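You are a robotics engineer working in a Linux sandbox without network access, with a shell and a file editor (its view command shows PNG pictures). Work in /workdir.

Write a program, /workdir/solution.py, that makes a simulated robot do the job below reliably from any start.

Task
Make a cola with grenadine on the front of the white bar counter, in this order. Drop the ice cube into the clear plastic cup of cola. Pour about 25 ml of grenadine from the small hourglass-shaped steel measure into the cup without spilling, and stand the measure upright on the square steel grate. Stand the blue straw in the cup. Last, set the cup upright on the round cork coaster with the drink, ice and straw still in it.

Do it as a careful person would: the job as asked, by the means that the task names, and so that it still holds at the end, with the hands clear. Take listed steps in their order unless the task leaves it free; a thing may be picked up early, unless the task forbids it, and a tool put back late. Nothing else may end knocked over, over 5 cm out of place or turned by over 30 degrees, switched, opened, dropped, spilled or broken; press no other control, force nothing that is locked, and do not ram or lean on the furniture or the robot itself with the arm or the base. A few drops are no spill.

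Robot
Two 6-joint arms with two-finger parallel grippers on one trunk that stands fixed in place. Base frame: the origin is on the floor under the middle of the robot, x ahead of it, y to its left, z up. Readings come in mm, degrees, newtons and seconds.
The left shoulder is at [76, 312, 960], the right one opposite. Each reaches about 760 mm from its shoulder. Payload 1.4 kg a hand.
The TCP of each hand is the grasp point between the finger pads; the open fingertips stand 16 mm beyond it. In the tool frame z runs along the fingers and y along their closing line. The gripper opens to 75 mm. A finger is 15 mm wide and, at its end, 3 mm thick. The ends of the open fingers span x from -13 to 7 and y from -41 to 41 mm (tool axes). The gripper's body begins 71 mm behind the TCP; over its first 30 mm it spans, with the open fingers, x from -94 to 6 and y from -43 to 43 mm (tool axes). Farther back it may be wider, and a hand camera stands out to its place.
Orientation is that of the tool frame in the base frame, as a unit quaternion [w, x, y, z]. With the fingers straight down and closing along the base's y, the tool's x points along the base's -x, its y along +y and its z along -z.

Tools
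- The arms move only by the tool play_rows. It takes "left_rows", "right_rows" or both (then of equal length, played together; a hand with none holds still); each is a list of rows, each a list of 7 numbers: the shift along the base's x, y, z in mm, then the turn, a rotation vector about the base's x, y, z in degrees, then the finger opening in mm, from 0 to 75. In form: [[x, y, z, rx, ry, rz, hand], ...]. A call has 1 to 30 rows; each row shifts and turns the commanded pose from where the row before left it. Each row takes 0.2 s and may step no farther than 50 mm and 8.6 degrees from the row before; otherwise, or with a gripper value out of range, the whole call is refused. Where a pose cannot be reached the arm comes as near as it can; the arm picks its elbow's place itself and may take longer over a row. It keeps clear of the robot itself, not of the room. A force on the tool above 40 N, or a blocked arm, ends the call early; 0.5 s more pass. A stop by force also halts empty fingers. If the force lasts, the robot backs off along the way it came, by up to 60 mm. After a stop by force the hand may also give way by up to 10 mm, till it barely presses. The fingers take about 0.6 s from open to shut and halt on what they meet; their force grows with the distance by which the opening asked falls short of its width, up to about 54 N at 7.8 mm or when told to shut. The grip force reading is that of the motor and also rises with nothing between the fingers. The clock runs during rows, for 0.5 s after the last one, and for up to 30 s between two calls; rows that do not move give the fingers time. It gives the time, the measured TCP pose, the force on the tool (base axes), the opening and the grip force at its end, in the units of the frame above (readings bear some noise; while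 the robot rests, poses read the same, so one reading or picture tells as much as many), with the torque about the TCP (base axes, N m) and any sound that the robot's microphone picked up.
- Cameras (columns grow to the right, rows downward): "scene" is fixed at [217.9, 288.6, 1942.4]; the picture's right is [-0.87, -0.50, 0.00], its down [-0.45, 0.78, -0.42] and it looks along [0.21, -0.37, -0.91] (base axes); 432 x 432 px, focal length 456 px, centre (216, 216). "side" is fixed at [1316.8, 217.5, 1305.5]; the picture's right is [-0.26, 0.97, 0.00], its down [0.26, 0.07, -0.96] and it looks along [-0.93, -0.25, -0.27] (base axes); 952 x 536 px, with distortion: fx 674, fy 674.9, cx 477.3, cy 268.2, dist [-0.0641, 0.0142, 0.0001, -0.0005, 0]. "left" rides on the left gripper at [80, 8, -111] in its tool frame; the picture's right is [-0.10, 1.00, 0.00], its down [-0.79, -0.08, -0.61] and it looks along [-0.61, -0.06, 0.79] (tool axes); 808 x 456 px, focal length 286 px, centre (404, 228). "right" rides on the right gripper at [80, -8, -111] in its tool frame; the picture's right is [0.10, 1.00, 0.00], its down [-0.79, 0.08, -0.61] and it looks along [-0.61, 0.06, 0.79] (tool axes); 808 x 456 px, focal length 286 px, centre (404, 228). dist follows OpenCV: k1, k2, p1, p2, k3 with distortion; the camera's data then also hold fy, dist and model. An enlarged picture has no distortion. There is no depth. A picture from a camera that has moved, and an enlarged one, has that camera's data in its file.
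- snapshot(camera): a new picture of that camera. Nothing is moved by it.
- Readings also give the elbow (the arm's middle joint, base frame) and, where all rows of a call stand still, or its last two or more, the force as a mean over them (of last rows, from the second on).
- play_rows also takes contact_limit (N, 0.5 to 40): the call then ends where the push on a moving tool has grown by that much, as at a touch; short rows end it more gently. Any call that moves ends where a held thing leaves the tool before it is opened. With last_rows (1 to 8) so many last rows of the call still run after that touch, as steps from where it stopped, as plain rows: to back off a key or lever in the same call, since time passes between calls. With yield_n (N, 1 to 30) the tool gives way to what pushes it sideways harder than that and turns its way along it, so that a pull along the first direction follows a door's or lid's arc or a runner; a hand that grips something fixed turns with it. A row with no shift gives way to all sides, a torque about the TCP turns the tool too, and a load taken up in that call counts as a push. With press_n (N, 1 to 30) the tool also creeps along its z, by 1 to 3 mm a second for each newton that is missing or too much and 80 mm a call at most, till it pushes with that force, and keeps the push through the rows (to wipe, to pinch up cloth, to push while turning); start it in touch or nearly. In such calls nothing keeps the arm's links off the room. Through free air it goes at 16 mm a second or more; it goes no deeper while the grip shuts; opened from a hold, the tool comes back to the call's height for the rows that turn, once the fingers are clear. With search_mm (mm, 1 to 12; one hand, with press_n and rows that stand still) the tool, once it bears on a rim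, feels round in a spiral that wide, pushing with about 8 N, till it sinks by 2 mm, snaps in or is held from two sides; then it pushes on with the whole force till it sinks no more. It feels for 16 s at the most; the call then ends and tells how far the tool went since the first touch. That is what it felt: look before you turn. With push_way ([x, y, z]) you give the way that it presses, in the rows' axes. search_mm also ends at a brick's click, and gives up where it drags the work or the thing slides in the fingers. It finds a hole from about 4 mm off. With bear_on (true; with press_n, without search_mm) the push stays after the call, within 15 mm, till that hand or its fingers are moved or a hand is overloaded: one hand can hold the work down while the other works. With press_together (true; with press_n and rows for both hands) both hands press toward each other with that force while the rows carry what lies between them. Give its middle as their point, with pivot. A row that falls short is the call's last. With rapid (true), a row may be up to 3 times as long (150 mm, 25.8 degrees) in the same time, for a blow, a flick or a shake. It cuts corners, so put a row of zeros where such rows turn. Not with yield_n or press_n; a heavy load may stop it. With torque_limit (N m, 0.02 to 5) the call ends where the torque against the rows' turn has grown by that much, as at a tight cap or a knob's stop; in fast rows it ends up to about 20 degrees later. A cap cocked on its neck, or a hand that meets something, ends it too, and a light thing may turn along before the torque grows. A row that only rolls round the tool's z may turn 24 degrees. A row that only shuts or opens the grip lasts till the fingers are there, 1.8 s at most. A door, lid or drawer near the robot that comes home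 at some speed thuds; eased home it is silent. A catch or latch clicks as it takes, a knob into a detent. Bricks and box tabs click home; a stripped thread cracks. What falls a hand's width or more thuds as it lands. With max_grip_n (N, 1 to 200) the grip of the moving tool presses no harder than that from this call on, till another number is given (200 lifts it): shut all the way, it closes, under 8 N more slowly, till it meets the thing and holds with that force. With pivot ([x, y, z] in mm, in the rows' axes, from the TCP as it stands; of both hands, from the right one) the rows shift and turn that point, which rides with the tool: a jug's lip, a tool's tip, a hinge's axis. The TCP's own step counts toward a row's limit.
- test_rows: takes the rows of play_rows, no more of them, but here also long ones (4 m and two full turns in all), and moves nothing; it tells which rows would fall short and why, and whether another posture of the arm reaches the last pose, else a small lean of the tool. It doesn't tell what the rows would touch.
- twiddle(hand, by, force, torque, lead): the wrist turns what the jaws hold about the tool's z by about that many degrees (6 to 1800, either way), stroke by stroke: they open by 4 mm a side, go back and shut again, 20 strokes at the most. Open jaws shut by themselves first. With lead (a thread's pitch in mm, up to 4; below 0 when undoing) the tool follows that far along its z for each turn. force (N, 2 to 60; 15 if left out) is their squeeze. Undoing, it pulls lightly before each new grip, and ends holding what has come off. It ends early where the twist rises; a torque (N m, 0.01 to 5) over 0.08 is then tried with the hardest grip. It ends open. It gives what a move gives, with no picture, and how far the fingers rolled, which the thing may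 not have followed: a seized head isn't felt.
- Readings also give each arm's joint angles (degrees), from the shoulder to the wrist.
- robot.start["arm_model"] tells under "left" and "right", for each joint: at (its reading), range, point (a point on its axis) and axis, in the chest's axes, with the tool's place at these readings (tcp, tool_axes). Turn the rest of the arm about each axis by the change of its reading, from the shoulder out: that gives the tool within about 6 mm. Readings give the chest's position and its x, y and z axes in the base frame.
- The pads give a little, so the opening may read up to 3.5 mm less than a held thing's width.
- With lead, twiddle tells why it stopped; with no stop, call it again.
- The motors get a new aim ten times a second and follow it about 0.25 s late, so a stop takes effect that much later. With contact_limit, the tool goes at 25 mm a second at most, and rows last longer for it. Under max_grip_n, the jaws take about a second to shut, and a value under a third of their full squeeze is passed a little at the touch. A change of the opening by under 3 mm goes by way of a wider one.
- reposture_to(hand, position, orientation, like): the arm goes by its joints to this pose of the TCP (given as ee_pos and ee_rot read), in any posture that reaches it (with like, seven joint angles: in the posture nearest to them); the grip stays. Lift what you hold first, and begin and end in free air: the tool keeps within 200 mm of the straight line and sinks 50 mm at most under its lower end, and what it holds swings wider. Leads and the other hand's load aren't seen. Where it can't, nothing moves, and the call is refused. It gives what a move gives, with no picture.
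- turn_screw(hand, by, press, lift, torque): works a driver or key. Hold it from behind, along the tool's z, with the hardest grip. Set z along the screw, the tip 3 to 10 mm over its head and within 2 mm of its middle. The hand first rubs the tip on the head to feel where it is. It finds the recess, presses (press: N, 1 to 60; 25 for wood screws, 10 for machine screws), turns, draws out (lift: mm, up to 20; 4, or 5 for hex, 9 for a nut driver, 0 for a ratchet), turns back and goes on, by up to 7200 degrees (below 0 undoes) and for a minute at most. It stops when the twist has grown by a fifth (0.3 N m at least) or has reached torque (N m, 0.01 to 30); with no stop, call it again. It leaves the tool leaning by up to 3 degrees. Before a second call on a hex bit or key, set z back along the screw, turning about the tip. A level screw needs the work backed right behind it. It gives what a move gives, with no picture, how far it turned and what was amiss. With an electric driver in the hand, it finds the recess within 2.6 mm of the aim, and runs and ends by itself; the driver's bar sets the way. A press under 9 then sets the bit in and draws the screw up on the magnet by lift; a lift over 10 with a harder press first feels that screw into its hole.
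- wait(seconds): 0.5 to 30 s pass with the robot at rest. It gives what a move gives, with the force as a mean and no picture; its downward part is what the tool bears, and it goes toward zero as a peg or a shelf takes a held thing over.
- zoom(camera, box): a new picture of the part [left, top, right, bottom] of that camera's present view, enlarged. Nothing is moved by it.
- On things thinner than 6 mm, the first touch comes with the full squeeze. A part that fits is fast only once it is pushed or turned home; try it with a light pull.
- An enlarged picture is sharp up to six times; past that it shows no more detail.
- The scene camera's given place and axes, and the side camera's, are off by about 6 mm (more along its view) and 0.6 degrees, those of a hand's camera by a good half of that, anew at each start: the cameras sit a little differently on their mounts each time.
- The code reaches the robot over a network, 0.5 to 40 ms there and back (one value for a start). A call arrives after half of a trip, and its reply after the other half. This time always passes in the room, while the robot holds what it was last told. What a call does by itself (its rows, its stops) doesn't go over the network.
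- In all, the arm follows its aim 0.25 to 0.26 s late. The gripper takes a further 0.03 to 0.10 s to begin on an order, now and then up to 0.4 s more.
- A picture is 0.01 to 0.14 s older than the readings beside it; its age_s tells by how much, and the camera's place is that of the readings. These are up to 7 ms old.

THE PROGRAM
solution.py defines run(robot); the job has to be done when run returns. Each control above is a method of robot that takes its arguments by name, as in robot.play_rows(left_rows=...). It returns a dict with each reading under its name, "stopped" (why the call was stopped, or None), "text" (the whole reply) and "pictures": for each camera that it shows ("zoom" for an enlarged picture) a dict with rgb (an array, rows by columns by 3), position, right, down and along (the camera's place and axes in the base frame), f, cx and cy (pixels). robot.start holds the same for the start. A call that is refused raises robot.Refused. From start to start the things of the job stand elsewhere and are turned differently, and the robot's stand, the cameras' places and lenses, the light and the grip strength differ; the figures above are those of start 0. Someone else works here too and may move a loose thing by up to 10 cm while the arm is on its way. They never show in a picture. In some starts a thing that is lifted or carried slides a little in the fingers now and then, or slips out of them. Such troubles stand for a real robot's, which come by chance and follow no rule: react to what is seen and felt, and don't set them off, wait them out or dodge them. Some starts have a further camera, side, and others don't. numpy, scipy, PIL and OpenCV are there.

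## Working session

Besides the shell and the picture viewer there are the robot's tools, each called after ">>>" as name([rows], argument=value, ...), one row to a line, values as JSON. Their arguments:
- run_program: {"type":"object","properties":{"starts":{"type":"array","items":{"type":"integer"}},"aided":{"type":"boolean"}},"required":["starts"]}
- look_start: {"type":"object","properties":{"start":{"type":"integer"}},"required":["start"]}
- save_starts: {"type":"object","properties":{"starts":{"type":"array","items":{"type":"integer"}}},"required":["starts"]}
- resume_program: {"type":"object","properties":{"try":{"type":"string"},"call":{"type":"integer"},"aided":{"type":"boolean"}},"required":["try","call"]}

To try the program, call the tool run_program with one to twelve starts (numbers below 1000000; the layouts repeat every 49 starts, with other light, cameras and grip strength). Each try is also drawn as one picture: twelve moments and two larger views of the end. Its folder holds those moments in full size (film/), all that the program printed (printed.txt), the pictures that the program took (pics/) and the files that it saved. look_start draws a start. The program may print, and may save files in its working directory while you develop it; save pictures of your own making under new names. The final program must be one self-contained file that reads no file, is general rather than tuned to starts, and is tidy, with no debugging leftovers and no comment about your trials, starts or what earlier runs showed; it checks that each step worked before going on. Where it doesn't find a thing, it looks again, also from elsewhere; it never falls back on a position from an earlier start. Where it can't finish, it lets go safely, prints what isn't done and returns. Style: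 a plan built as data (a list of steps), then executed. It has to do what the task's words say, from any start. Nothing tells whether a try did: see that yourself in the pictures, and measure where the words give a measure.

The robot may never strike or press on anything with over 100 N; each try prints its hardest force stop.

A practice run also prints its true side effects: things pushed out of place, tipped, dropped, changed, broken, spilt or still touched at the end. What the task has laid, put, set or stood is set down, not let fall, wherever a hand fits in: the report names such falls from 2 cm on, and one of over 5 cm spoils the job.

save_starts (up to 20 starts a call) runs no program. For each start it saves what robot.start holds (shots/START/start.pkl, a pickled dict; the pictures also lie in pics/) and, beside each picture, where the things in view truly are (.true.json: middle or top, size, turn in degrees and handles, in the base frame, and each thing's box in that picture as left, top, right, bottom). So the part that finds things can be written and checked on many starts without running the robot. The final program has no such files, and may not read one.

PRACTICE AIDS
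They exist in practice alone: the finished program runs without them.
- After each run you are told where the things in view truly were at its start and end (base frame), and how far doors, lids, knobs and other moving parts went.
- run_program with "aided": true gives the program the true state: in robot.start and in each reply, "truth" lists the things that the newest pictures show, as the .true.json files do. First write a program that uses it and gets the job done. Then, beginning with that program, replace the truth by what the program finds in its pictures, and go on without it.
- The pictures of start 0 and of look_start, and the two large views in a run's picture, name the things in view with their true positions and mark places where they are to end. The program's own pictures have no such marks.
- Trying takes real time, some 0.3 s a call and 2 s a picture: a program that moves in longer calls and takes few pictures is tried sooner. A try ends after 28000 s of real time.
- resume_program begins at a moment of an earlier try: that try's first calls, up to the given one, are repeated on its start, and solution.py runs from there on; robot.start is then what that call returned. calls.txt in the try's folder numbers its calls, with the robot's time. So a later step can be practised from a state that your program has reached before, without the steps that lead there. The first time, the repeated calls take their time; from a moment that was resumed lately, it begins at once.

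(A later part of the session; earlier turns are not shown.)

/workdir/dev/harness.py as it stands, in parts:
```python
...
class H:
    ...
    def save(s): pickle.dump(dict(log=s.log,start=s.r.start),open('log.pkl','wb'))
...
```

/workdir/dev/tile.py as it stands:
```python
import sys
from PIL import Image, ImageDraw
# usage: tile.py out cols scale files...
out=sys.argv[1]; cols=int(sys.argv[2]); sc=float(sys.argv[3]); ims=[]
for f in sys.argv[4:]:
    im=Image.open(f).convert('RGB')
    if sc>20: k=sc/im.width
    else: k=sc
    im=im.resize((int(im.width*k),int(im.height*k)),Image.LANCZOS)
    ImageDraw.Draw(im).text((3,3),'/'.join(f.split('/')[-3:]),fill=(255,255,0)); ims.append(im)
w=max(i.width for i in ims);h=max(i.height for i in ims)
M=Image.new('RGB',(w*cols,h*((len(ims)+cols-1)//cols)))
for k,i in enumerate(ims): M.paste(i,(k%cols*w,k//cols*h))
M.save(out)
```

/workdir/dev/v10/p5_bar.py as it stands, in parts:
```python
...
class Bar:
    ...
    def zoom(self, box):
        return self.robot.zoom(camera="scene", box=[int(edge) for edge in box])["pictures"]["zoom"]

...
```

```bash
cd /workdir; cat dev/p4_arm.py; cat dev/p6_ways.py
```

```text
# -------------------------------------------------------------------- arms

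OPEN, FULL_SQUEEZE = 75.0, 200
PARK = np.array([-60.0, -10.0, 100.0, 45.0, 90.0, 0.0])
FRICTION = np.array([0.21, 0.16, 0.05, 0.16, 0.3, 0.25])     # how far each joint trails its command,
LOAD_FRICTION = np.array([0, 0.06, 0.04, 0.04, 0, 0])        # and how much more for each N m on it
PLAY = np.array([0.09, 0.04, 0.0, 0.03, 0.08, 0.02])         # how far each link trails its motor
STRETCHED = 470.0                                            # from the shoulder to the wrist
QUICK, STEADY, GENTLE = (32, 5.0), (16, 3.0), (7, 2.0)       # mm and degrees a row


def finger_probes(opening):
    points = []
    for z in (16, 10, 4, -3, -10, -18, -27, -38, -50, -66):
        least, thickness = (np.interp(-z, -FINGER[:, 0], FINGER[:, column]) for column in (1, 2))
        points += [(x, side * (opening / 2 + y), z) for x in np.linspace(least, 7, min(5, int((7 - least) / 8) + 2))
                   for y in ((0, thickness) if z < 5 else (thickness / 2,)) for side in (1, -1)]
    return np.array(points)


def raised(joints, height):
    """Move the hand straight up by so many mm. An arm that is nearly stretched swings up instead."""
    shoulder, bend = np.radians(joints[..., 1]), np.radians(joints[..., 2] - FOREARM_BEND)
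    out = UPPER_ARM * np.sin(shoulder) + FOREARM * np.sin(shoulder + bend)
    up = UPPER_ARM * np.cos(shoulder) + FOREARM * np.cos(shoulder + bend)
    longest = np.maximum(np.hypot(out, up), STRETCHED)
    out = np.minimum(out, np.sqrt(np.maximum(longest ** 2 - (up + height) ** 2, 0)))
    turns = np.subtract(reach_for(out, up + height), np.degrees([shoulder + 0 * out, bend + 0 * out]))
    return joints + np.moveaxis(turns, 0, -1) @ np.array([(0, 1, 0, -1, 0, 0), (0, 0, 1, -1, 0, 0)])


def between(first, last, count):
    """Poses on the straight way from one pose to another."""
    return moved(first, np.linspace(0, 1, count)[:, None] * difference(last, first))


class Arm:
    """One arm, steered in true coordinates although its joints are soft and its readings are off."""

    def __init__(self, robot, side):
        self.robot, self.side = robot, side
        start = robot.start
        self.nominal = Chain(side, start["chest position"])
        self.take(start)
        self.aim = self.stated      # the commanded pose
        self.lead = np.zeros(6)     # how far the command is ahead, to overcome friction
        self.droop = np.zeros(6)    # how far the joints have lately come to rest off their goals
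        mount = np.linalg.inv(self.stated) @ camera_pose(start["pictures"][side])
        self.model = ArmModel(side, start["chest position"], mount)
        self.chain = self.model.chain
        self.frame = [0, 0, *start["pictures"][side]["rgb"].shape[1::-1]]
        self.opening = OPEN
        self.grasp = None           # by which something is held,
        self.hold = None            # its pose in the tool frame,
        self.first_hold = None      # and that pose before it could slide
        across = mount[Y, 3]
        self.balls = np.array([(x, y, -88, 19) for x in (-76, -44, -12) for y in (-28, 0, 28)]
                              + [(-44, 0, z, 34) for z in (-115, -140)]
                              + [(x, across, -126, 8) for x in (5, 25, 45, 65)] + [(88, across, -122, 16)])

    def take(self, reply):
        self.reading = np.delete(reply[f"{self.side}_joint angles"], 2)
        self.width = reply[f"{self.side}_gripper_width"]
        self.stated = shift(reply[f"{self.side}_ee_pos"])
        self.stated[:3, :3] = Rotation.from_quat(np.roll(reply[f"{self.side}_ee_rot"], -1)).as_matrix()

    @property
    def held(self):
        return self.grasp and self.grasp.shape

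    @property
    def links(self):
        return self.reading - PLAY * np.tanh(self.lead / 0.1)

    @property
    def joints(self):
        return self.model.true_joints(self.links)

    @property
    def tool(self):
        return self.chain.tool(self.joints)

    def body(self, joints):
        """Centres and radii of balls that fill the arm and the hand, less the fingers."""
        frames = self.chain.frames(joints)
        shoulder, elbow, wrist, hand = (place(frame) for frame in frames[1:5])
        links = [elbow + share * (end - elbow) for end in (shoulder, wrist) for share in (0.2, 0.4, 0.6, 0.8)]
        centres = np.concatenate([apply(frames[-1], self.balls[:, :3]),
                                  np.stack(links + [elbow, wrist, hand], -2)], -2)
        return centres, np.r_[self.balls[:, 3], [34] * 8, 45, 48, 48]

    def clearance(self, joints, things, opening, held=None, hold=None):
        """The least gap to the counter and the things. The fingertips may come down to the counter."""
        tools = self.chain.tool(joints)
        centres, radii = self.body(joints)
        fingers = apply(tools, finger_probes(opening))
        gaps = [(centres[..., Z] - radii).min(-1) - COUNTER, 4 * (fingers[..., Z].min(-1) - COUNTER) + 8]
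        parts = [centres, fingers] + ([apply(tools @ hold, held.probes)] if held else [])
        if held:
            gaps.append(parts[-1][..., Z].min(-1) - COUNTER)
        points = np.concatenate(parts, -2).astype(np.float32)
        radii = np.pad(radii, (0, points.shape[-2] - len(radii)))
        for shape, pose in things.items():
            gaps.append((shape.distance(apply(np.linalg.inv(pose).astype(np.float32), points)) - radii).min(-1))
        return np.min(gaps, 0)

    def room(self, joints):
        return joint_room(joints - self.model.values[ArmModel.OFFSETS])

    def route(self, goal, things, leeway):
        """A way to a set of joint angles with that leeway, else the freest, or None. A drink stays upright."""
        def gap(joints):
            return self.clearance(joints, things, self.opening, self.held, self.hold)

        start, best, widest = self.joints, None, -leeway
        ends, spots = gap(np.array([start, goal])) - 3, place(self.chain.tool([start, goal]))
        for rises in sorted(itertools.product((0, 25, 50, 85, 130, 190), repeat=2), key=sum):
            first, last = raised(start, np.linspace(0, rises[0], 6)), raised(goal, np.linspace(rises[1], 0, 6))
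            across = np.linspace(first[-1], last[0], 24)
            if self.held in (MEASURE, CUP):
                tools = self.chain.tool(across)
                level = between(tools[0], tools[-1], len(tools))
                level[:, :3, 3] = place(tools) + (level - tools)[:, :3, :3] @ TOOL
                across = self.chain.solve(level)
            path = np.vstack([first, across, last])
            if self.room(path).min() > min(1, self.room(start) - 1):
                gaps, away = gap(path), length(place(self.chain.tool(path))[:, None] - spots)
                margin = (gaps - np.minimum(leeway, (ends + 0.15 * away).min(1))).min()
                if margin >= 0:
                    return path
                if margin > widest and gaps.min() > min(0, *ends):
                    best, widest = path, margin + 1
        return best

    def play(self, aims, **options):
        """Send the command through these poses, one a row. Gives what cut the call short, if anything."""
        steps = difference(aims, np.concatenate([self.aim[None], aims[:-1]]))
        rows = [[*map(float, step), float(self.opening)] for step in steps]
        reply = self.robot.play_rows(**{f"{self.side}_rows": rows}, **options)
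        self.take(reply)
        self.aim = aims[-1]
        trouble = reply["stopped"] or next((key for key in reply if "out of reach" in key), None)
        if trouble:
            self.resume()
        return trouble

    def resume(self):
        """After a stop the command is unknown: set it to where the hand is."""
        self.aim, self.lead, self.droop = self.stated, np.zeros(6), np.zeros(6)
        turn = np.roll(Rotation.from_matrix(self.aim[:3, :3]).as_quat(), 1)
        with suppress(self.robot.Refused):
            self.take(self.robot.reposture_to(hand=self.side, position=place(self.aim).tolist(),
                                              orientation=turn.tolist(), like=np.insert(self.reading, 2, 0).tolist()))

    def steer(self, waypoints, learn=0.5):
        """Go through true joint angles, one set a row, with the command ahead by the friction."""
        readings, torques = self.model.readings(waypoints), self.chain.torques(waypoints)
        changes, commands = np.diff(np.vstack([self.links, readings]), axis=0), []
        for reading, change, friction in zip(readings, changes, FRICTION + LOAD_FRICTION * np.abs(torques)):
            self.lead = np.clip(self.lead + 4 * change, -friction, friction)
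            commands.append(reading + self.lead + PLAY * np.tanh(self.lead / 0.1) - self.droop)
        aims = [self.aim]
        for aim in self.nominal.tool(np.clip(commands - 0.013 * torques, JOINT_LOW - 1, JOINT_HIGH + 1)):
            step = difference(aim, aims[-1])
            aims += list(between(aims[-1], aim, 2 + int(max(length(step[:3]) / 49, length(step[3:]) / 8.5)))[1:])
        for first in range(1, len(aims), 30):
            if trouble := self.play(np.array(aims[first:first + 30])):
                raise Setback(f"the {self.side} arm was stopped ({trouble})")
        self.droop = np.clip(self.droop + learn * (self.links - readings[-1]), -1.5, 1.5)
        if self.grasp and not self.grasp.holds(self.width):
            raise Setback(f"the {self.held.name} has slipped from the fingers")

    def follow(self, path, pace):
        """Run along a path of true joint angles, easing in and out."""
        path = np.vstack([self.joints, path])
        tools = self.chain.tool(path)
        steps = difference(tools[1:], tools[:-1])
        rows = np.r_[0, np.cumsum(np.max([length(steps[:, :3]) / pace[0], length(steps[:, 3:]) / pace[1],
                                          np.abs(np.diff(path, axis=0)).max(1) / 8], 0) + 1e-6)]
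        calls = int(rows[-1] / 25) + 1
        count = int(rows[-1] / calls) + 4
        speeds = np.minimum(np.minimum(np.arange(count), np.arange(count)[::-1]) + 0.5, 3)
        for call in range(calls):
            stations = (call + np.cumsum(speeds) / speeds.sum()) * rows[-1] / calls
            self.steer(np.column_stack([np.interp(stations, rows, column) for column in path.T]))

    def settle(self, joints, tolerance=2.2):
        """Take up what the hand has fallen short by."""
        for _ in range(4):
            if length(place(self.tool) - place(self.chain.tool(joints))) > tolerance:
                self.steer(joints[None], learn=0.3)

    def travel(self, goal, things, leeway=22):
        """A drink goes steadily, and high enough to clear things even if it slides down in the fingers."""
        drink = self.held in (MEASURE, CUP)
        path = self.route(goal, things, leeway + 14 * drink)
        if path is None:
            raise Setback(f"the {self.side} arm has no free way")
        self.follow(path, STEADY if drink else QUICK)

    def lower(self, joints, press=4.5):
        """Come down onto a pose, and past it if need be, till the hand is borne so many mm above its command."""
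        self.follow(raised(joints, 7)[None], GENTLE)
        self.settle(raised(joints, 7), 3)
        goal = self.chain.tool(joints)[Z, 3]
        for height in np.arange(2.0, -26, -3):
            self.steer(raised(joints, height)[None], learn=0)
            if self.tool[Z, 3] - goal - height > press:
                return
        raise Setback(f"the {self.side} hand feels nothing below it")

    def withdraw(self, things):
        """Take the empty hand back or up, whichever is freer."""
        steps = np.arange(6.0, 61, 6)
        backs = [self.chain.solve(self.tool @ shift(vectors(0, 0, -share * steps))) for share in (1, 0.7, 0)]
        paths = np.array([raised(back, share * steps) for back, share in zip(backs, (0.1, 0.7, 1))])
        paths = paths[self.room(paths).min(1) > min(0, self.room(self.joints) - 1)]
        if len(paths):
            gaps = np.minimum(self.clearance(paths, things, self.opening), 15)
            self.follow(paths[np.argmax(gaps.mean(1) + gaps.min(1))], STEADY)

    def grip(self, opening, force=FULL_SQUEEZE):
        self.opening = opening
        for _ in range(2):
            if not self.play(np.array([self.aim] * (1 if opening else 4)), max_grip_n=force):
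                return

    def hide(self, view):
        """Mark in a view what this arm covers."""
        for side in (1, -1):
            view.cover(apply(self.tool, finger(self.width, side, 2)), view.free)
        view.cover(apply(self.tool, PALM), view.free)
        if length(place(view.pose) - place(self.tool)) > 200:
            for centre, radius in zip(*self.body(self.joints)):
                view.cover(centre + cone((0.8, -1), (1.2, 0), (0.8, 1)) * radius, view.free)

    def picture(self, box=None):
        return self.robot.zoom(camera=self.side, box=box or self.frame)["pictures"]["zoom"]

    def look(self):
        view = View(self.picture(), self.tool @ self.model.seat)
        self.hide(view)
        return view

    def sight_tips(self):
        """Find the open fingertips in the hand's picture, which tells how the camera sits."""
        blank = View(self.robot.start["pictures"][self.side], self.model.mount)
        pixels = blank.project(np.vstack(TIPS.lines))
        view = View(self.picture([*map(int, pixels.min(0) - 30), *map(int, pixels.max(0) + 30)]), self.model.mount)
        tips, score = fit([view], TIPS, np.eye(4), (4, 3, 4, 0, 0, 0))
        if score > 0.6:
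            self.model.tips = tips



# ------------------------------------------------------------------ grasps

@dataclass(frozen=True)
class Grasp:
    """How a thing is picked up."""
    shape: Shape
    tools: np.ndarray       # tool poses in the thing's frame,
    costs: np.ndarray       # and how much each is disliked
    opening: float
    force: float
    widths: tuple           # between which the fingers come to rest on it
    slack: tuple = ()       # how far it may slide and turn in them, where the hand's camera can tell
    lift: float = 30        # how far it is raised before it is carried off
    skews: Callable = lambda pinch: (0,)    # by how much the fingers may turn it as they shut on that point

    def holds(self, width):
        return self.widths[0] < width < self.widths[1]


def fingertips(opening, section=0):
    """Corners of both fingers at their ends, or at a section farther back."""
    return np.vstack([finger(opening, side)[4 * section:4 * section + 4] for side in (1, -1)])


def ice_grasp(opening=54):
    """By two sides, with the fingertips low and past its middle."""
    pitch, low = grid((30, 33, 36, 40, 46, 54, 62, 72, 82), (3, 8))
    tools = pointing(0, pitch)
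    tools[:, :3, 3] = vectors(-8 * np.cos(np.radians(pitch)), 0,
                              low - apply(tools, fingertips(opening))[..., Z].min(1))
    return Grasp(ICE, tools, 0.1 * np.abs(pitch - 66) + 0.6 * (low - 3), opening, 15, (18, 39),
                 skews=lambda pinch: range(-35, 36, 7))


def measure_grasp():
    """Across its mouth, from the side, and as deep in the fingers as the arm's reach allows."""
    pitch, depth = grid((17, 20, 23, 26, 30, 36, 44), (1, 0.5, 0))
    tools = shift(MEASURE_HEIGHT * UP) @ pointing(0, pitch) @ shift(vectors(14 + 5 * depth, 0, 6 + 10 * depth))
    costs = 0.1 * np.abs(pitch - 25) + 8 * (1 - depth)
    return Grasp(MEASURE, tools, costs, OPEN, FULL_SQUEEZE, (25, 48), (3, 1, 3, 7, 7, 0), lift=55)


def straw_grasp(opening=36):
    """Near one end, with the fingertips on the counter. Skewed fingers keep away from the very end."""
    pitch, along = grid(range(42, 91, 8), (-62, -50, 50, 62))
    tools = pointing(0, pitch)
    tools[:, :3, 3] = vectors(along - 13 * np.cos(np.radians(pitch)), 0,
                              0.3 - apply(tools, fingertips(opening))[..., Z].min(1))
    costs = 0.25 * (90 - pitch) + 0.1 * (62 - np.abs(along))
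    return Grasp(STRAW, tools, costs, opening, 15, (2, 10),
                 skews=lambda pinch: (0,) if abs(pinch[X]) > 56 else (-28, 0, 28))


def cup_grasp():
    """By its wall, with one finger inside."""
    pitch, side = grid((32, 40, 50, 60, 70, 80), (1, -1))
    tools = shift(vectors(-2, side * (CUP_WALL - 1), CUP_HEIGHT - 8)) @ about(X, -5 * side) @ pointing(0, pitch)
    return Grasp(CUP, tools, 0.2 * np.abs(pitch - 70), 34, 40, (0.5, 16), (3, 3, 4, 3, 3, 0))


ICE_GRASP, MEASURE_GRASP, STRAW_GRASP, CUP_GRASP = ice_grasp(), measure_grasp(), straw_grasp(), cup_grasp()


# -------------------------------------------------------------------- ways

# The pour: the measure's tilt, and its lip's place past the cup's middle and over its rim. What
# runs down the measure's outside while it is steep drips into the cup.
POUR = np.array([(0, 10, 104), (13, 10, 101), (26, 10, 96), (40, 6, 82), (54, -1, 58), (62, -5, 46), (80, -12, 33)])
DOSE, DOSE_TILT, ML_PER_DEGREE = 25.0, 68.0, 0.4
DRAW_PRESS = 14.0       # how far below its way the hand is told to go while it draws the ice cube


@dataclass
class Way:
    """True joint angles for each pose of a move, and how much it is disliked."""
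    cost: float
    joints: np.ndarray


def best_way(arm, tools, costs, opening, things, held=None, hold=None, rises=()):
    """The best of some sequences of tool poses, or None. It begins with its first pose raised."""
    joints = arm.chain.solve(tools)
    joints = np.concatenate([raised(joints[:, :1], np.array(rises, float)), joints], 1)
    room = arm.room(joints).min(1)
    joints, room, costs = joints[room > 1], room[room > 1], np.broadcast_to(costs, room.shape)[room > 1]
    costs = (costs + np.maximum(0, 12 - room) + np.abs(joints[:, -1, 4:] - (90, 0)) @ (0.03, 0.02)
             + 0.01 * np.minimum(length(joints[:, 0] - arm.joints), 60))
    order, way = np.argsort(costs), Way(np.inf, None)
    for first in range(0, len(order), 20):
        batch = order[first:first + 20]
        if way.cost < costs[batch[0]] + 1:
            break
        path = np.linspace(joints[batch, :-1], joints[batch, 1:], 4)
        gaps = arm.clearance(path, things, opening, held, hold).min((0, 2))
        totals = np.where(gaps > 2, costs[batch] + np.maximum(0, 12 - gaps) ** 2 / 4, np.inf)
        if totals.min() < way.cost:
            way = Way(totals.min(), joints[batch[np.argmin(totals)]])
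    return way if np.isfinite(way.cost) else None


class Planner(Bar):
    """Works out where the arms have to go. A hold is a thing's pose in the tool frame."""

    def __init__(self, robot):
        super().__init__(robot)
        self.tilt = DOSE_TILT           # at which the pour ends
        self.ice_spot = np.zeros(2)     # from the cup's middle

    def way_to_pick(self, arm, grasp, tool):
        shape = grasp.shape
        pinch = place(tool @ shift(8 * UP))
        turn, skew = grid(range(0, 360, shape.symmetry or 10), grasp.skews(pinch))
        tools = self.things[shape] @ about(Z, turn) @ shift(pinch) @ about(Z, skew) @ shift(-pinch) @ tool
        tools = tools[:, None] @ shift(vectors(0, 0, (-55, -32, -14, 0)))
        return best_way(arm, tools, 0.012 * skew ** 2, grasp.opening, self.things, rises=(20,))

    def way_to_draw_ice(self, arm, opening):
        """The lower fingertip hooks over the cube's far edge and slides it nearer. The steeper it is, the better."""
        ranges = np.array([(-40, 40), (15, 45), (-112, 112), (15, 22), (-60, 60), (30, 125)])
        heading, pitch, roll, past, aside, far = np.random.default_rng(0).uniform(*ranges.T, (60000, 6)).T
        cube, others = place(self.things[ICE]), self.without(ICE)
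        facing = about(Z, bearing(cube - arm.chain.root) + heading)
        tools = facing @ pointing(0, pitch) @ about(Z, roll)
        lower = np.where(tools[:, Z, Y, None, None] < 0, finger(opening, 1), finger(opening, -1))
        corners = apply(tools, lower[:, :8])
        tip, lowest = corners[:, :4].mean(1), corners[:, :4, Z].min(1)
        slope = (corners[:, 4:, Z].min(1) - lowest) / 12
        tools[:, :3, 3] = cube + past[:, None] * facing[:, :3, X] + vectors(*-tip.T[:2], ICE.height - 4 - lowest)
        chosen = (slope > 0.07) & (arm.room(arm.chain.solve(tools)) > 1)
        tools, facing, slope, past, aside, far = (part[chosen] for part in (tools, facing, slope, past, aside, far))
        pulls = apply(facing @ about(Z, aside), vectors((0, 1, 2, 3), 0, 0) / -3) * far[:, None, None]
        gaps = np.min([shape.distance(apply(np.linalg.inv(pose), cube + pulls)) for shape, pose in others.items()], 0)
        left = length((cube + pulls[:, -1] - arm.chain.root)[:, :2])
        costs = (1 / (slope + 0.03) + 0.08 * (22 - past) ** 2 + 0.1 * np.abs(aside) + 0.02 * far + 0.03 * opening
                 + 0.12 * np.maximum(0, left - 570) + np.maximum(0, 60 - gaps[:, -1]) ** 2 / 80)
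        clear = gaps.min(1) > 25
        higher = {shape: shift(0.6 * DRAW_PRESS * UP) @ pose for shape, pose in others.items()}
        return best_way(arm, (shift(pulls) @ tools[:, None])[clear], costs[clear], opening, higher, rises=(20,))

    def way_to_drop_ice(self, arm, hold):
        heading, pitch, depth = grid(range(-45, 46, 15), (28, 35, 45, 55, 65, 75), (0, 8, 16, 24))
        cup = place(self.things[CUP])
        tools = pointing(bearing(cup - arm.chain.root) + heading, pitch)
        tools[:, :3, 3] = cup + vectors(0, 0, CUP_HEIGHT - depth) - apply(tools @ hold, 12 * UP[None])[:, 0]
        sequence = shift(vectors(0, 0, (depth[:, None] + 36) * (1, 0.5, 0))) @ tools[:, None]
        return best_way(arm, sequence, 0.3 * (24 - depth), 38, self.without(ICE), ICE, hold)

    def way_to_pour(self, arm, hold):
        """The lip is kept away from the fingers as far as the arm's reach allows."""
        tilts = np.linspace(0, self.tilt, 6)
        past, over = (np.interp(tilts, POUR[:, 0], POUR[:, column]) for column in (1, 2))
        heading, aside = grid(range(-60, 61, 8), (0, -15, 15, -28, 28, -38, 38, -48, 48, -58, 58, -68, 68))
        cup = place(self.things[CUP])
        toward = (bearing(cup - arm.chain.root) + heading + aside)[:, None]
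        facing = bearing(np.linalg.inv(hold)[:3, Z])
        measures = (shift(cup) @ about(Z, toward) @ shift(vectors(past, 0, CUP_HEIGHT + over)) @ about(Y, tilts)
                    @ shift((-MEASURE_RIM, 0, -MEASURE_HEIGHT)) @ about(Z, -aside - facing)[:, None])
        return best_way(arm, measures @ np.linalg.inv(hold), 10 * (np.abs(aside) / 48) ** 3, 2 * MEASURE_RIM,
                        self.without(MEASURE), MEASURE, hold, rises=(20,))

    def way_to_stand(self, arm, hold, grasp, spots, costs):
        """Stand a thing on one of these spots. If it has to lean a little, it rights itself when let go."""
        for lean in (0, 6, 12):
            index, turn, toward = grid(range(len(spots)), range(0, 360, 10), range(0, 360, 60) if lean else [0])
            index, leaning = index.astype(int), about(Z, toward) @ about(Y, lean) @ about(Z, -toward)
            tools = shift(spots[index]) @ about(Z, turn) @ leaning @ np.linalg.inv(hold)
            way = best_way(arm, tools[:, None], costs[index] + 2 * lean, grasp.opening,
                           self.without(grasp.shape), rises=(32, 15))
            if way:
                return way
        return None

    def way_to_grate(self, arm, hold):
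        offsets = vectors(*grid(*[(0, -16, 16, -32, 32)] * 2), 0)
        spots = apply(self.things[GRATE], offsets + GRATE.height * UP)
        return self.way_to_stand(arm, hold, MEASURE_GRASP, spots, 0.01 * length(offsets) ** 2)

    def way_to_coaster(self, arm, hold):
        spots = place(self.things[COASTER])[None] + COASTER.height * UP
        return self.way_to_stand(arm, hold, CUP_GRASP, spots, np.zeros(1))

    def way_to_counter(self, arm, hold, grasp):
        """To a free spot among the other things, if possible one that both arms can reach."""
        others = self.without(grasp.shape)
        corners = np.array([place(pose) for pose in self.things.values()])
        shares = np.random.default_rng(0).dirichlet(np.full(len(corners), 0.4), 400)
        spots = shares @ corners * (1, 1, 0) + COUNTER * UP
        gaps = np.min([shape.distance(apply(np.linalg.inv(pose), spots)) for shape, pose in others.items()], 0)
        far = np.max([length(spots - one.chain.root) for one in self.arms], 0)
        costs = 0.3 * np.maximum(0, 90 - gaps) + 0.1 * np.maximum(0, far - 560) + 1000 * (gaps < 45)
        fallback = None
        for index in np.argsort(costs)[:12]:
            ways = {one: self.way_to_stand(one, hold, grasp, spots[[index]], costs[[index]]) for one in self.arms}
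            if all(ways.values()):
                return ways[arm]
            fallback = fallback or ways[arm]
        return fallback

    def way_to_insert(self, arm, hold):
        """The straw enters by the middle of the mouth and goes down near the wall, beside the ice."""
        spot, twist, roll = grid(range(0, 360, 30), (0, -35, 35, -65, 65), range(0, 360, 15))
        cup = place(self.things[CUP])
        foot = cup + apply(about(Z, spot), np.array([[21.0, 0, 4]]))[:, 0]
        axis = cup + apply(about(Z, spot + twist), np.array([[27.0, 0, CUP_HEIGHT]]))[:, 0] - foot
        end = -np.sign(np.linalg.inv(hold)[X, 3])
        lean = np.degrees(np.arctan2(length(axis[:, :2]), axis[:, Z]))
        straws = (shift(foot) @ about(Z, bearing(axis)) @ about(Y, lean) @ about(Z, roll) @ about(Y, 90 * end)
                  @ shift((-end * STRAW_LENGTH / 2, 0, -STRAW_WIDTH / 2)))
        offsets = (cup - foot)[:, None] * vectors((1, 1, 0, 0), (1, 1, 0, 0), 0) + vectors(0, 0, (105, 68, 38, 0))
        sequence = shift(offsets) @ (straws @ np.linalg.inv(hold))[:, None]
        costs = 0.02 * np.abs(twist) + 2 * np.maximum(0, 25 - length((foot - cup)[:, :2] - self.ice_spot))
        return best_way(arm, sequence, costs, 24, self.without(STRAW))

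    def choose(self, grasp, way, later=None):
        """The arm and the tool pose that best suit the picking, the way, and if possible a later way; or None."""
        best, least = None, np.inf
        for index in np.argsort(grasp.costs):
            tool, hold = grasp.tools[index], np.linalg.inv(grasp.tools[index])
            for arm in self.arms:
                if grasp.costs[index] + 4 < least and (pick := self.way_to_pick(arm, grasp, tool)):
                    cost = grasp.costs[index] + pick.cost
                    if cost + 2 < least and (move := way(arm, hold)):
                        after = later and later(arm, hold)
                        cost += move.cost + (after.cost if after else 25 if later else 0)
                        if cost < least:
                            best, least = (arm, tool), cost
        return best

    def choose_draw(self):
        """The arm and the opening with which to draw the ice cube nearer; None if it is better taken where it lies."""
        picks = (self.way_to_pick(arm, ICE_GRASP, tool) for arm in self.arms for tool in ICE_GRASP.tools)
        least = min((way.cost for way in picks if way), default=np.inf)
        if least < 10:
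            return None
        draws = {choice: way.cost for choice in itertools.product(self.arms, (0, OPEN))
                 if (way := self.way_to_draw_ice(*choice)) and way.cost < least + 10}
        return min(draws, key=draws.get, default=None)
```

```bash
cd /workdir; grep -v zoom runs/047_start651/calls.txt | sed -n 1,140p | cut -c1-200; ls runs/047_start651 runs/047_start651/film; ls runs/047_start651/pics | wc -l
```

```text
1 1.4 s play_rows
2 5.5 s play_rows
3 7.5 s play_rows
4 11.8 s play_rows
14 20.4 s play_rows
17 24.9 s play_rows
19 29.4 s play_rows
21 34.0 s play_rows
23 38.6 s play_rows
25 45.2 s play_rows
26 50.4 s play_rows
29 55.1 s play_rows
31 59.6 s play_rows
33 66.3 s play_rows
35 70.2 s play_rows
37 75.6 s play_rows
38 79.7 s play_rows
46 86.2 s play_rows
49 89.6 s play_rows
52 93.3 s play_rows
53 96.7 s play_rows
54 98.8 s play_rows
55 102.2 s play_rows
58 104.6 s play_rows
59 105.3 s play_rows
60 107.5 s play_rows
61 108.2 s play_rows
62 110.0 s play_rows
63 115.7 s play_rows
70 123.4 s play_rows
73 126.5 s play_rows
76 130.4 s play_rows
77 132.1 s play_rows
78 134.8 s play_rows
79 135.7 s play_rows
80 136.4 s reposture_to
81 138.3 s play_rows
82 143.7 s play_rows
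104 150.5 s play_rows
105 152.6 s play_rows
118 156.8 s play_rows
119 160.0 s play_rows
132 165.2 s play_rows
134 170.1 s play_rows
136 175.6 s play_rows
138 182.5 s play_rows
140 186.4 s play_rows
141 190.3 s play_rows
142 194.3 s play_rows
143 198.3 s play_rows
145 202.4 s play_rows
147 207.8 s play_rows
149 212.6 s play_rows
151 217.4 s play_rows
152 223.4 s play_rows
154 228.7 s play_rows
156 233.4 s play_rows
158 238.7 s play_rows
160 245.7 s play_rows
161 248.9 s play_rows
163 252.9 s play_rows
165 257.8 s play_rows
166 261.8 s play_rows
168 267.8 s play_rows
170 272.2 s play_rows
192 279.0 s play_rows
193 281.4 s play_rows
206 285.5 s play_rows
207 288.8 s play_rows
220 293.8 s play_rows
222 300.5 s play_rows
224 306.4 s play_rows
226 310.9 s play_rows
228 315.4 s play_rows
229 320.1 s play_rows
230 323.7 s play_rows
232 328.0 s play_rows
234 332.0 s play_rows
236 337.7 s play_rows
238 344.6 s play_rows
239 350.2 s play_rows
241 354.9 s play_rows
243 362.1 s play_rows
245 367.4 s play_rows
247 375.1 s play_rows
248 379.5 s play_rows
250 383.8 s play_rows
252 389.3 s play_rows
254 393.9 s play_rows
256 398.1 s play_rows
278 405.0 s play_rows
279 407.1 s play_rows
292 411.3 s play_rows
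293 414.5 s play_rows
306 419.8 s play_rows
308 427.3 s play_rows
310 433.1 s play_rows
312 438.1 s play_rows
314 442.3 s play_rows
315 447.7 s play_rows
316 452.3 s play_rows
318 456.4 s play_rows
319 460.1 s play_rows
321 465.9 s play_rows
323 470.8 s play_rows
325 474.7 s play_rows
326 479.7 s play_rows
328 484.1 s play_rows
330 489.7 s play_rows
332 495.0 s play_rows
334 502.0 s play_rows
335 506.4 s play_rows
337 511.4 s play_rows
339 515.0 s play_rows
341 520.0 s play_rows
343 525.5 s play_rows
365 532.2 s play_rows
366 534.6 s play_rows
379 538.6 s play_rows
380 541.8 s play_rows
393 547.2 s play_rows
395 552.2 s play_rows
397 557.5 s play_rows
399 562.5 s play_rows
401 566.1 s play_rows
402 571.2 s play_rows
403 575.4 s play_rows
405 580.8 s play_rows
407 584.0 s play_rows
409 587.5 s play_rows
411 592.6 s play_rows
412 598.8 s play_rows
414 603.0 s play_rows
416 609.1 s play_rows
418 614.9 s play_rows
420 622.5 s play_rows
421 626.5 s play_rows
423 632.3 s play_rows
425 638.0 s play_rows
427 644.1 s play_rows
runs/047_start651:
calls.txt
film
film.png
pics
printed.txt
solution.py

runs/047_start651/film:
00_0s.png
01_29s.png
02_60s.png
03_86s.png
04_116s.png
05_146s.png
06_198s.png
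07_262s.png
08_328s.png
09_420s.png
10_526s.png
11_651s.png
584
```

View /workdir/runs/047_start651/film.png

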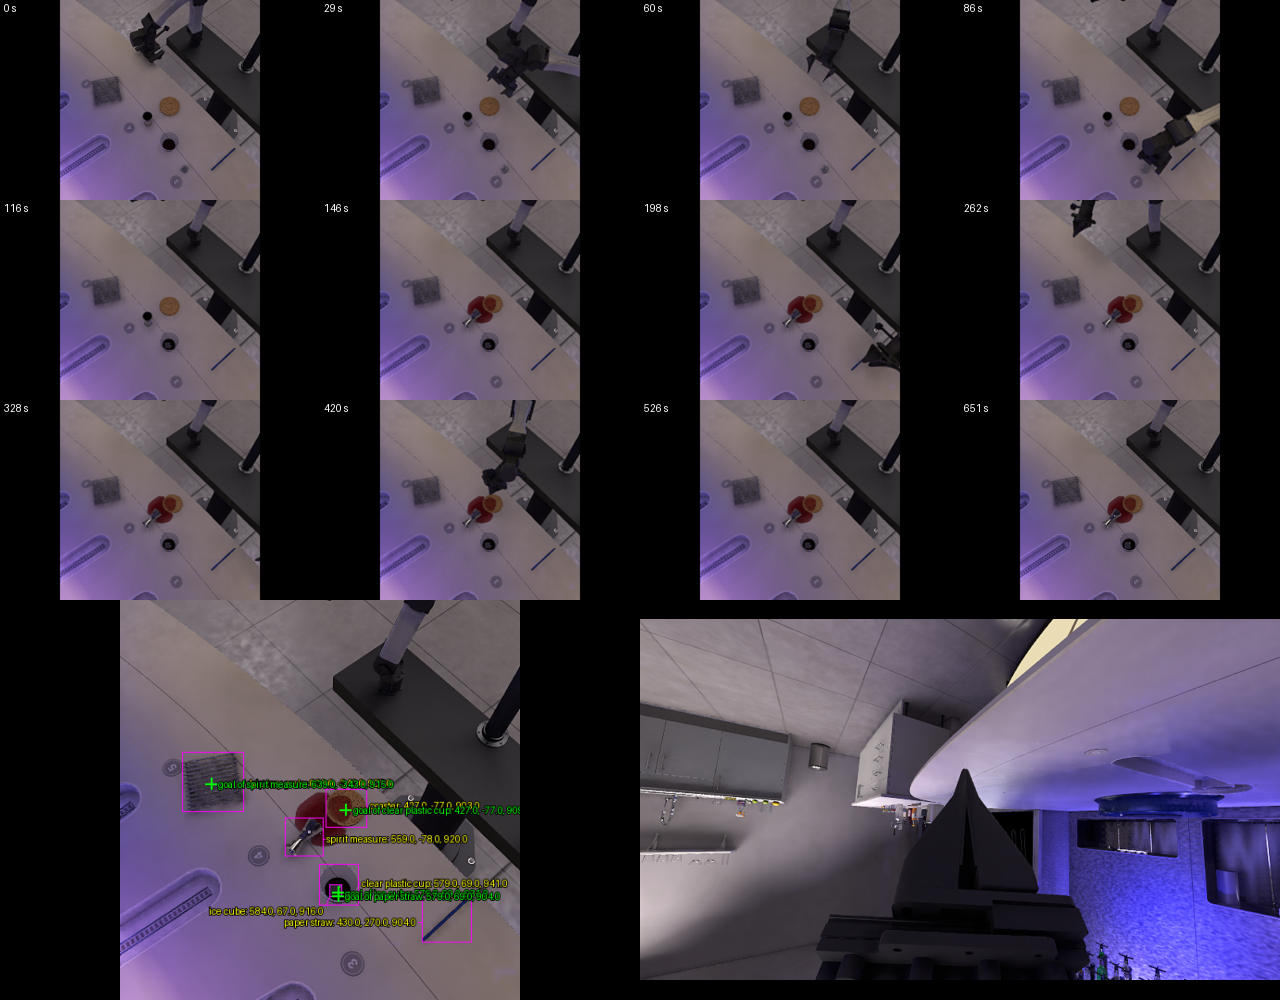

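```bash
cd /workdir; cp solution.py dev/final_d_keep.py; cat > solution.py <<'EOF'
import numpy as np
from PIL import Image
def run(robot):
    s = robot.start
    for k, v in s.items():
        if k.startswith("right") or k in ("stopped", "time"):
            print(k, v)
    r = robot.zoom(camera="right", box=[0, 0, 808, 456]); Image.fromarray(r["pictures"]["zoom"]["rgb"]).save("hand.png")
    r = robot.zoom(camera="scene", box=[130, 180, 300, 350]); Image.fromarray(r["pictures"]["zoom"]["rgb"]).save("scene.png")
    try:
        r = robot.snapshot(camera="side"); Image.fromarray(r["pictures"]["side"]["rgb"]).save("side.png")
    except Exception as e:
        print(e)
    r = robot.wait(seconds=1)
    print(r["text"])
EOF
ls runs/047_start651/pics | sed -n 60,125p | tr '\n' ' '
```

```text
053_zoom.png 054_zoom.json 054_zoom.png 056_zoom.json 056_zoom.png 059_zoom.json 059_zoom.png 060_zoom.json 060_zoom.png 062_zoom.json 062_zoom.png 063_zoom.json 063_zoom.png 070_zoom.json 070_zoom.png 071_zoom.json 071_zoom.png 080_zoom.json 080_zoom.png 081_zoom.json 081_zoom.png 082_zoom.json 082_zoom.png 083_zoom.json 083_zoom.png 084_zoom.json 084_zoom.png 085_zoom.json 085_zoom.png 088_zoom.json 088_zoom.png 089_zoom.json 089_zoom.png 091_zoom.json 091_zoom.png 092_zoom.json 092_zoom.png 102_zoom.json 102_zoom.png 103_zoom.json 103_zoom.png 104_zoom.json 104_zoom.png 105_zoom.json 105_zoom.png 106_zoom.json 106_zoom.png 107_zoom.json 107_zoom.png 108_zoom.json 108_zoom.png 109_zoom.json 109_zoom.png 110_zoom.json 110_zoom.png 111_zoom.json 111_zoom.png 113_zoom.json 113_zoom.png 114_zoom.json 114_zoom.png 115_zoom.json 115_zoom.png 116_zoom.json 116_zoom.png 117_zoom.json 
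```

>>> resume_program(try="047_start651", call=78)

```text
start 651: the program ran to its end; ended at 137 s after 4 calls; force stops 0; side effects: jigger tipped; spilled 30 ml or g; something was spilt; picture: runs/048_start651/film.png
truly, at the start (base frame, mm): ice cube middle [594.0, 192.0, 912.0], turned -80.0 degrees; clear plastic cup middle [578.0, 69.0, 941.0], turned 55.0 degrees; spirit measure middle [581.0, -78.0, 944.0], turned 138.0 degrees; drip tray grate middle [639.0, -343.0, 907.0], turned 63.0 degrees; paper straw middle [430.0, 270.0, 904.0], turned -90.0 degrees; cup lane top [578.0, 69.0, 904.0], turned 55.0 degrees; coaster middle [448.0, -77.0, 903.0], turned -44.0 degrees
truly, at the end (base frame, mm): ice cube middle [584.0, 67.0, 916.0], turned -130.0 degrees; clear plastic cup middle [579.0, 69.0, 941.0], turned 55.0 degrees; spirit measure middle [559.0, -78.0, 920.0], turned 100.0 degrees; drip tray grate middle [639.0, -343.0, 907.0], turned 63.0 degrees; paper straw middle [430.0, 270.0, 904.0], turned -90.0 degrees; cup lane top [579.0, 69.0, 904.0], turned 55.0 degrees; coaster middle [427.0, -77.0, 903.0], turned -48.0 degrees
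stopped None
time 134.8
right_ee_pos [590.9, -73.0, 1011.9]
right_ee_rot [0.518, -0.178, 0.822, 0.154]
right_contact_force [2.1, 1.1, -2.3]
right_moment [-0.07, 0.03, 0.04]
right_gripper_width 0.1
right_grip_force 35.3
right_joint angles [21.1, 24.8, 0.0, 89.8, 0.2, 83.0, 1.1]
right_elbow [183.1, -254.5, 1199.3]
right joints allow a turn about the tool's z of [110.0, -120.0]
time: 137.0
left_ee_pos: [238.1, 605.8, 1075.5]
left_ee_rot: [0.326, -0.48, 0.796, 0.175]
left_contact_force: [1.1, 1.2, 1.6]
left_mean force: [1.45, 1.62, 1.54]
left_moment: [-0.01, -0.01, 0.04]
left_gripper_width: 37.6
left_grip_force: 0.1
left_joint angles: [-60.4, -9.6, 0.0, 99.6, 46.7, 89.2, 2.0]
left_elbow: [50.1, 276.8, 1220.4]
right_ee_pos: [591.0, -72.9, 1012.1]
right_ee_rot: [0.518, -0.178, 0.822, 0.154]
right_contact_force: [0.8, 0.3, -1.9]
right_mean force: [0.58, -0.15, -2.21]
right_moment: [0.0, -0.01, -0.01]
right_gripper_width: 0.1
right_grip_force: 35.7
right_joint angles: [21.1, 24.9, 0.0, 89.7, 0.1, 83.0, 1.1]
right_elbow: [183.1, -254.5, 1199.3]
chest position: [-0.1, -0.1, 959.9]
chest axes: [[1.0, 0.0, 0.0], [0.0, 1.0, 0.0], [0.0, 0.0, 1.0]]
```

```bash
cd /workdir; ls runs/048_start651; rm -f a.png; python3 dev/tile.py a.png 2 700 runs/048_start651/hand.png runs/048_start651/scene.png runs/047_start651/pics/091_zoom.png runs/047_start651/pics/092_zoom.png runs/047_start651/pics/088_zoom.png runs/047_start651/pics/089_zoom.png
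```

```text
calls.txt
film
film.png
hand.png
pics
printed.txt
scene.png
side.png
solution.py
```

View /workdir/a.png

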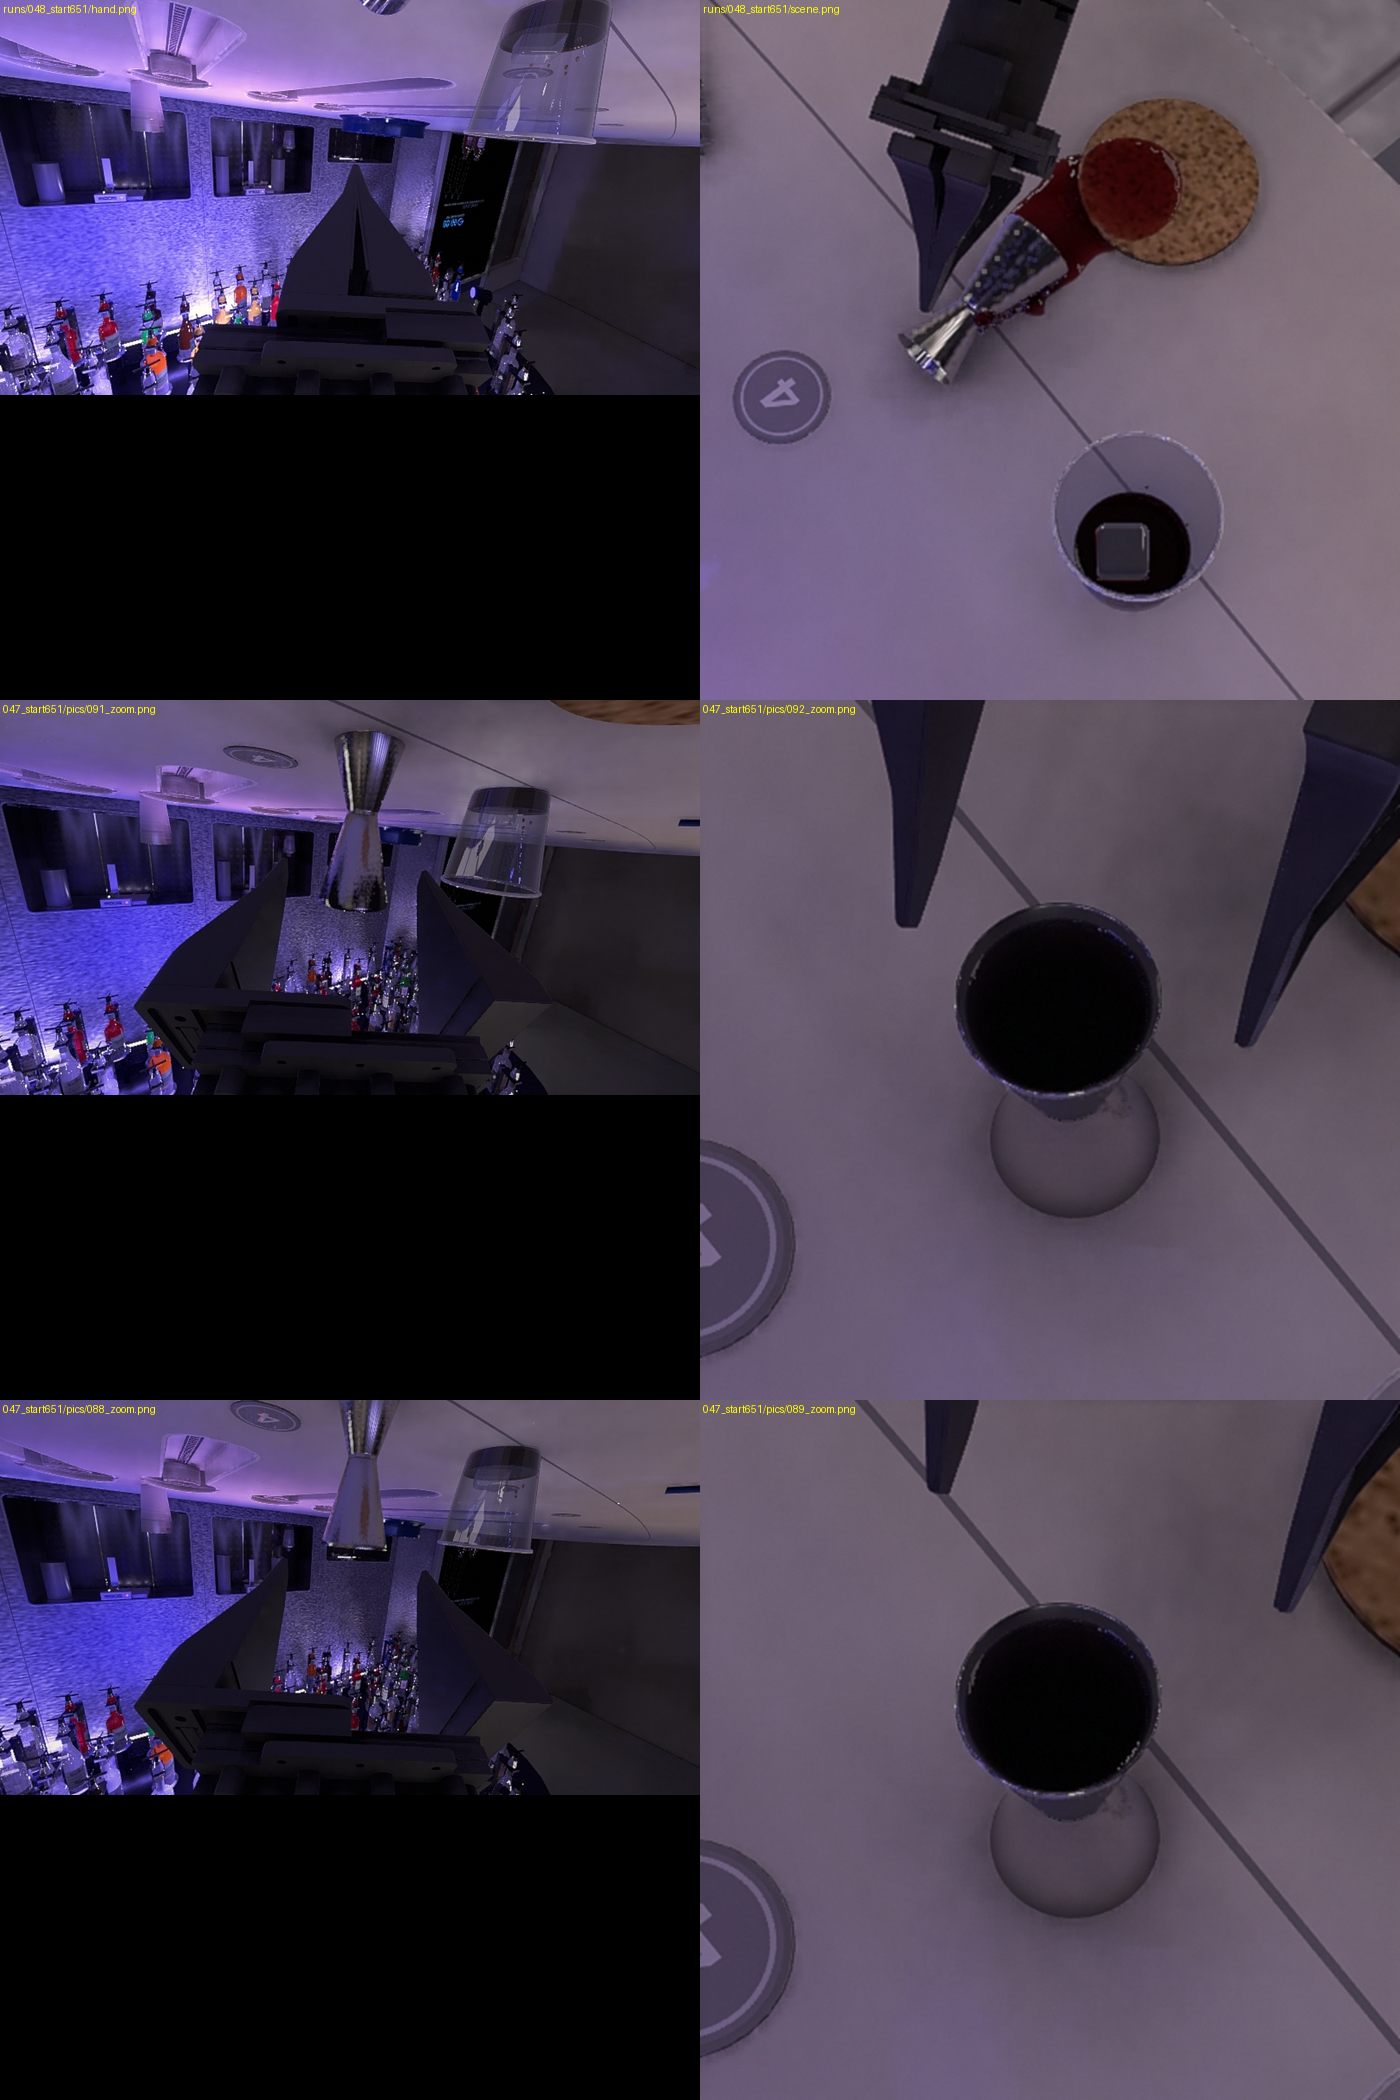

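>>> resume_program(try="047_start651", call=77)

```text
start 651: the program ran to its end; ended at 134 s after 4 calls; force stops 0; side effects: jigger is still touched; picture: runs/049_start651/film.png
truly, at the start (base frame, mm): ice cube middle [594.0, 192.0, 912.0], turned -80.0 degrees; clear plastic cup middle [578.0, 69.0, 941.0], turned 55.0 degrees; spirit measure middle [581.0, -78.0, 944.0], turned 138.0 degrees; drip tray grate middle [639.0, -343.0, 907.0], turned 63.0 degrees; paper straw middle [430.0, 270.0, 904.0], turned -90.0 degrees; cup lane top [578.0, 69.0, 904.0], turned 55.0 degrees; coaster middle [448.0, -77.0, 903.0], turned -44.0 degrees
truly, at the end (base frame, mm): ice cube middle [584.0, 67.0, 916.0], turned -130.0 degrees; clear plastic cup middle [579.0, 69.0, 941.0], turned 55.0 degrees; spirit measure middle [581.0, -78.0, 944.0], turned 138.0 degrees; drip tray grate middle [639.0, -343.0, 907.0], turned 63.0 degrees; paper straw middle [430.0, 270.0, 904.0], turned -90.0 degrees; cup lane top [579.0, 69.0, 904.0], turned 55.0 degrees; coaster middle [448.0, -77.0, 903.0], turned -44.0 degrees
stopped None
time 132.1
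right_ee_pos [593.1, -72.0, 957.5]
right_ee_rot [0.522, -0.178, 0.82, 0.155]
right_contact_force [-4.4, -1.8, 0.7]
right_mean force [-3.84, -1.83, 0.18]
right_moment [-0.03, -0.06, 0.02]
right_gripper_width 39.2
right_grip_force 54.1
right_joint angles [21.1, 28.6, 0.0, 97.5, -11.9, 83.0, 1.1]
right_elbow [196.1, -248.0, 1194.0]
right joints allow a turn about the tool's z of [110.0, -120.0]
time: 134.2
left_ee_pos: [238.2, 605.8, 1075.6]
left_ee_rot: [0.326, -0.48, 0.796, 0.175]
left_contact_force: [0.8, 1.6, 1.8]
left_mean force: [1.74, 1.87, 1.62]
left_moment: [0.03, 0.0, 0.02]
left_gripper_width: 37.4
left_grip_force: 0.1
left_joint angles: [-60.4, -9.6, 0.0, 99.6, 46.7, 89.2, 2.0]
left_elbow: [47.1, 276.6, 1218.8]
right_ee_pos: [593.1, -72.0, 957.5]
right_ee_rot: [0.522, -0.178, 0.82, 0.155]
right_contact_force: [-3.0, -2.1, -0.4]
right_mean force: [-3.15, -1.88, 0.18]
right_moment: [-0.02, -0.03, 0.01]
right_gripper_width: 39.2
right_grip_force: 54.2
right_joint angles: [21.1, 28.6, 0.0, 97.5, -11.8, 83.0, 1.1]
right_elbow: [196.1, -248.0, 1194.0]
chest position: [-0.1, -0.1, 959.9]
chest axes: [[1.0, 0.0, 0.0], [0.0, 1.0, 0.0], [0.0, 0.0, 1.0]]
```

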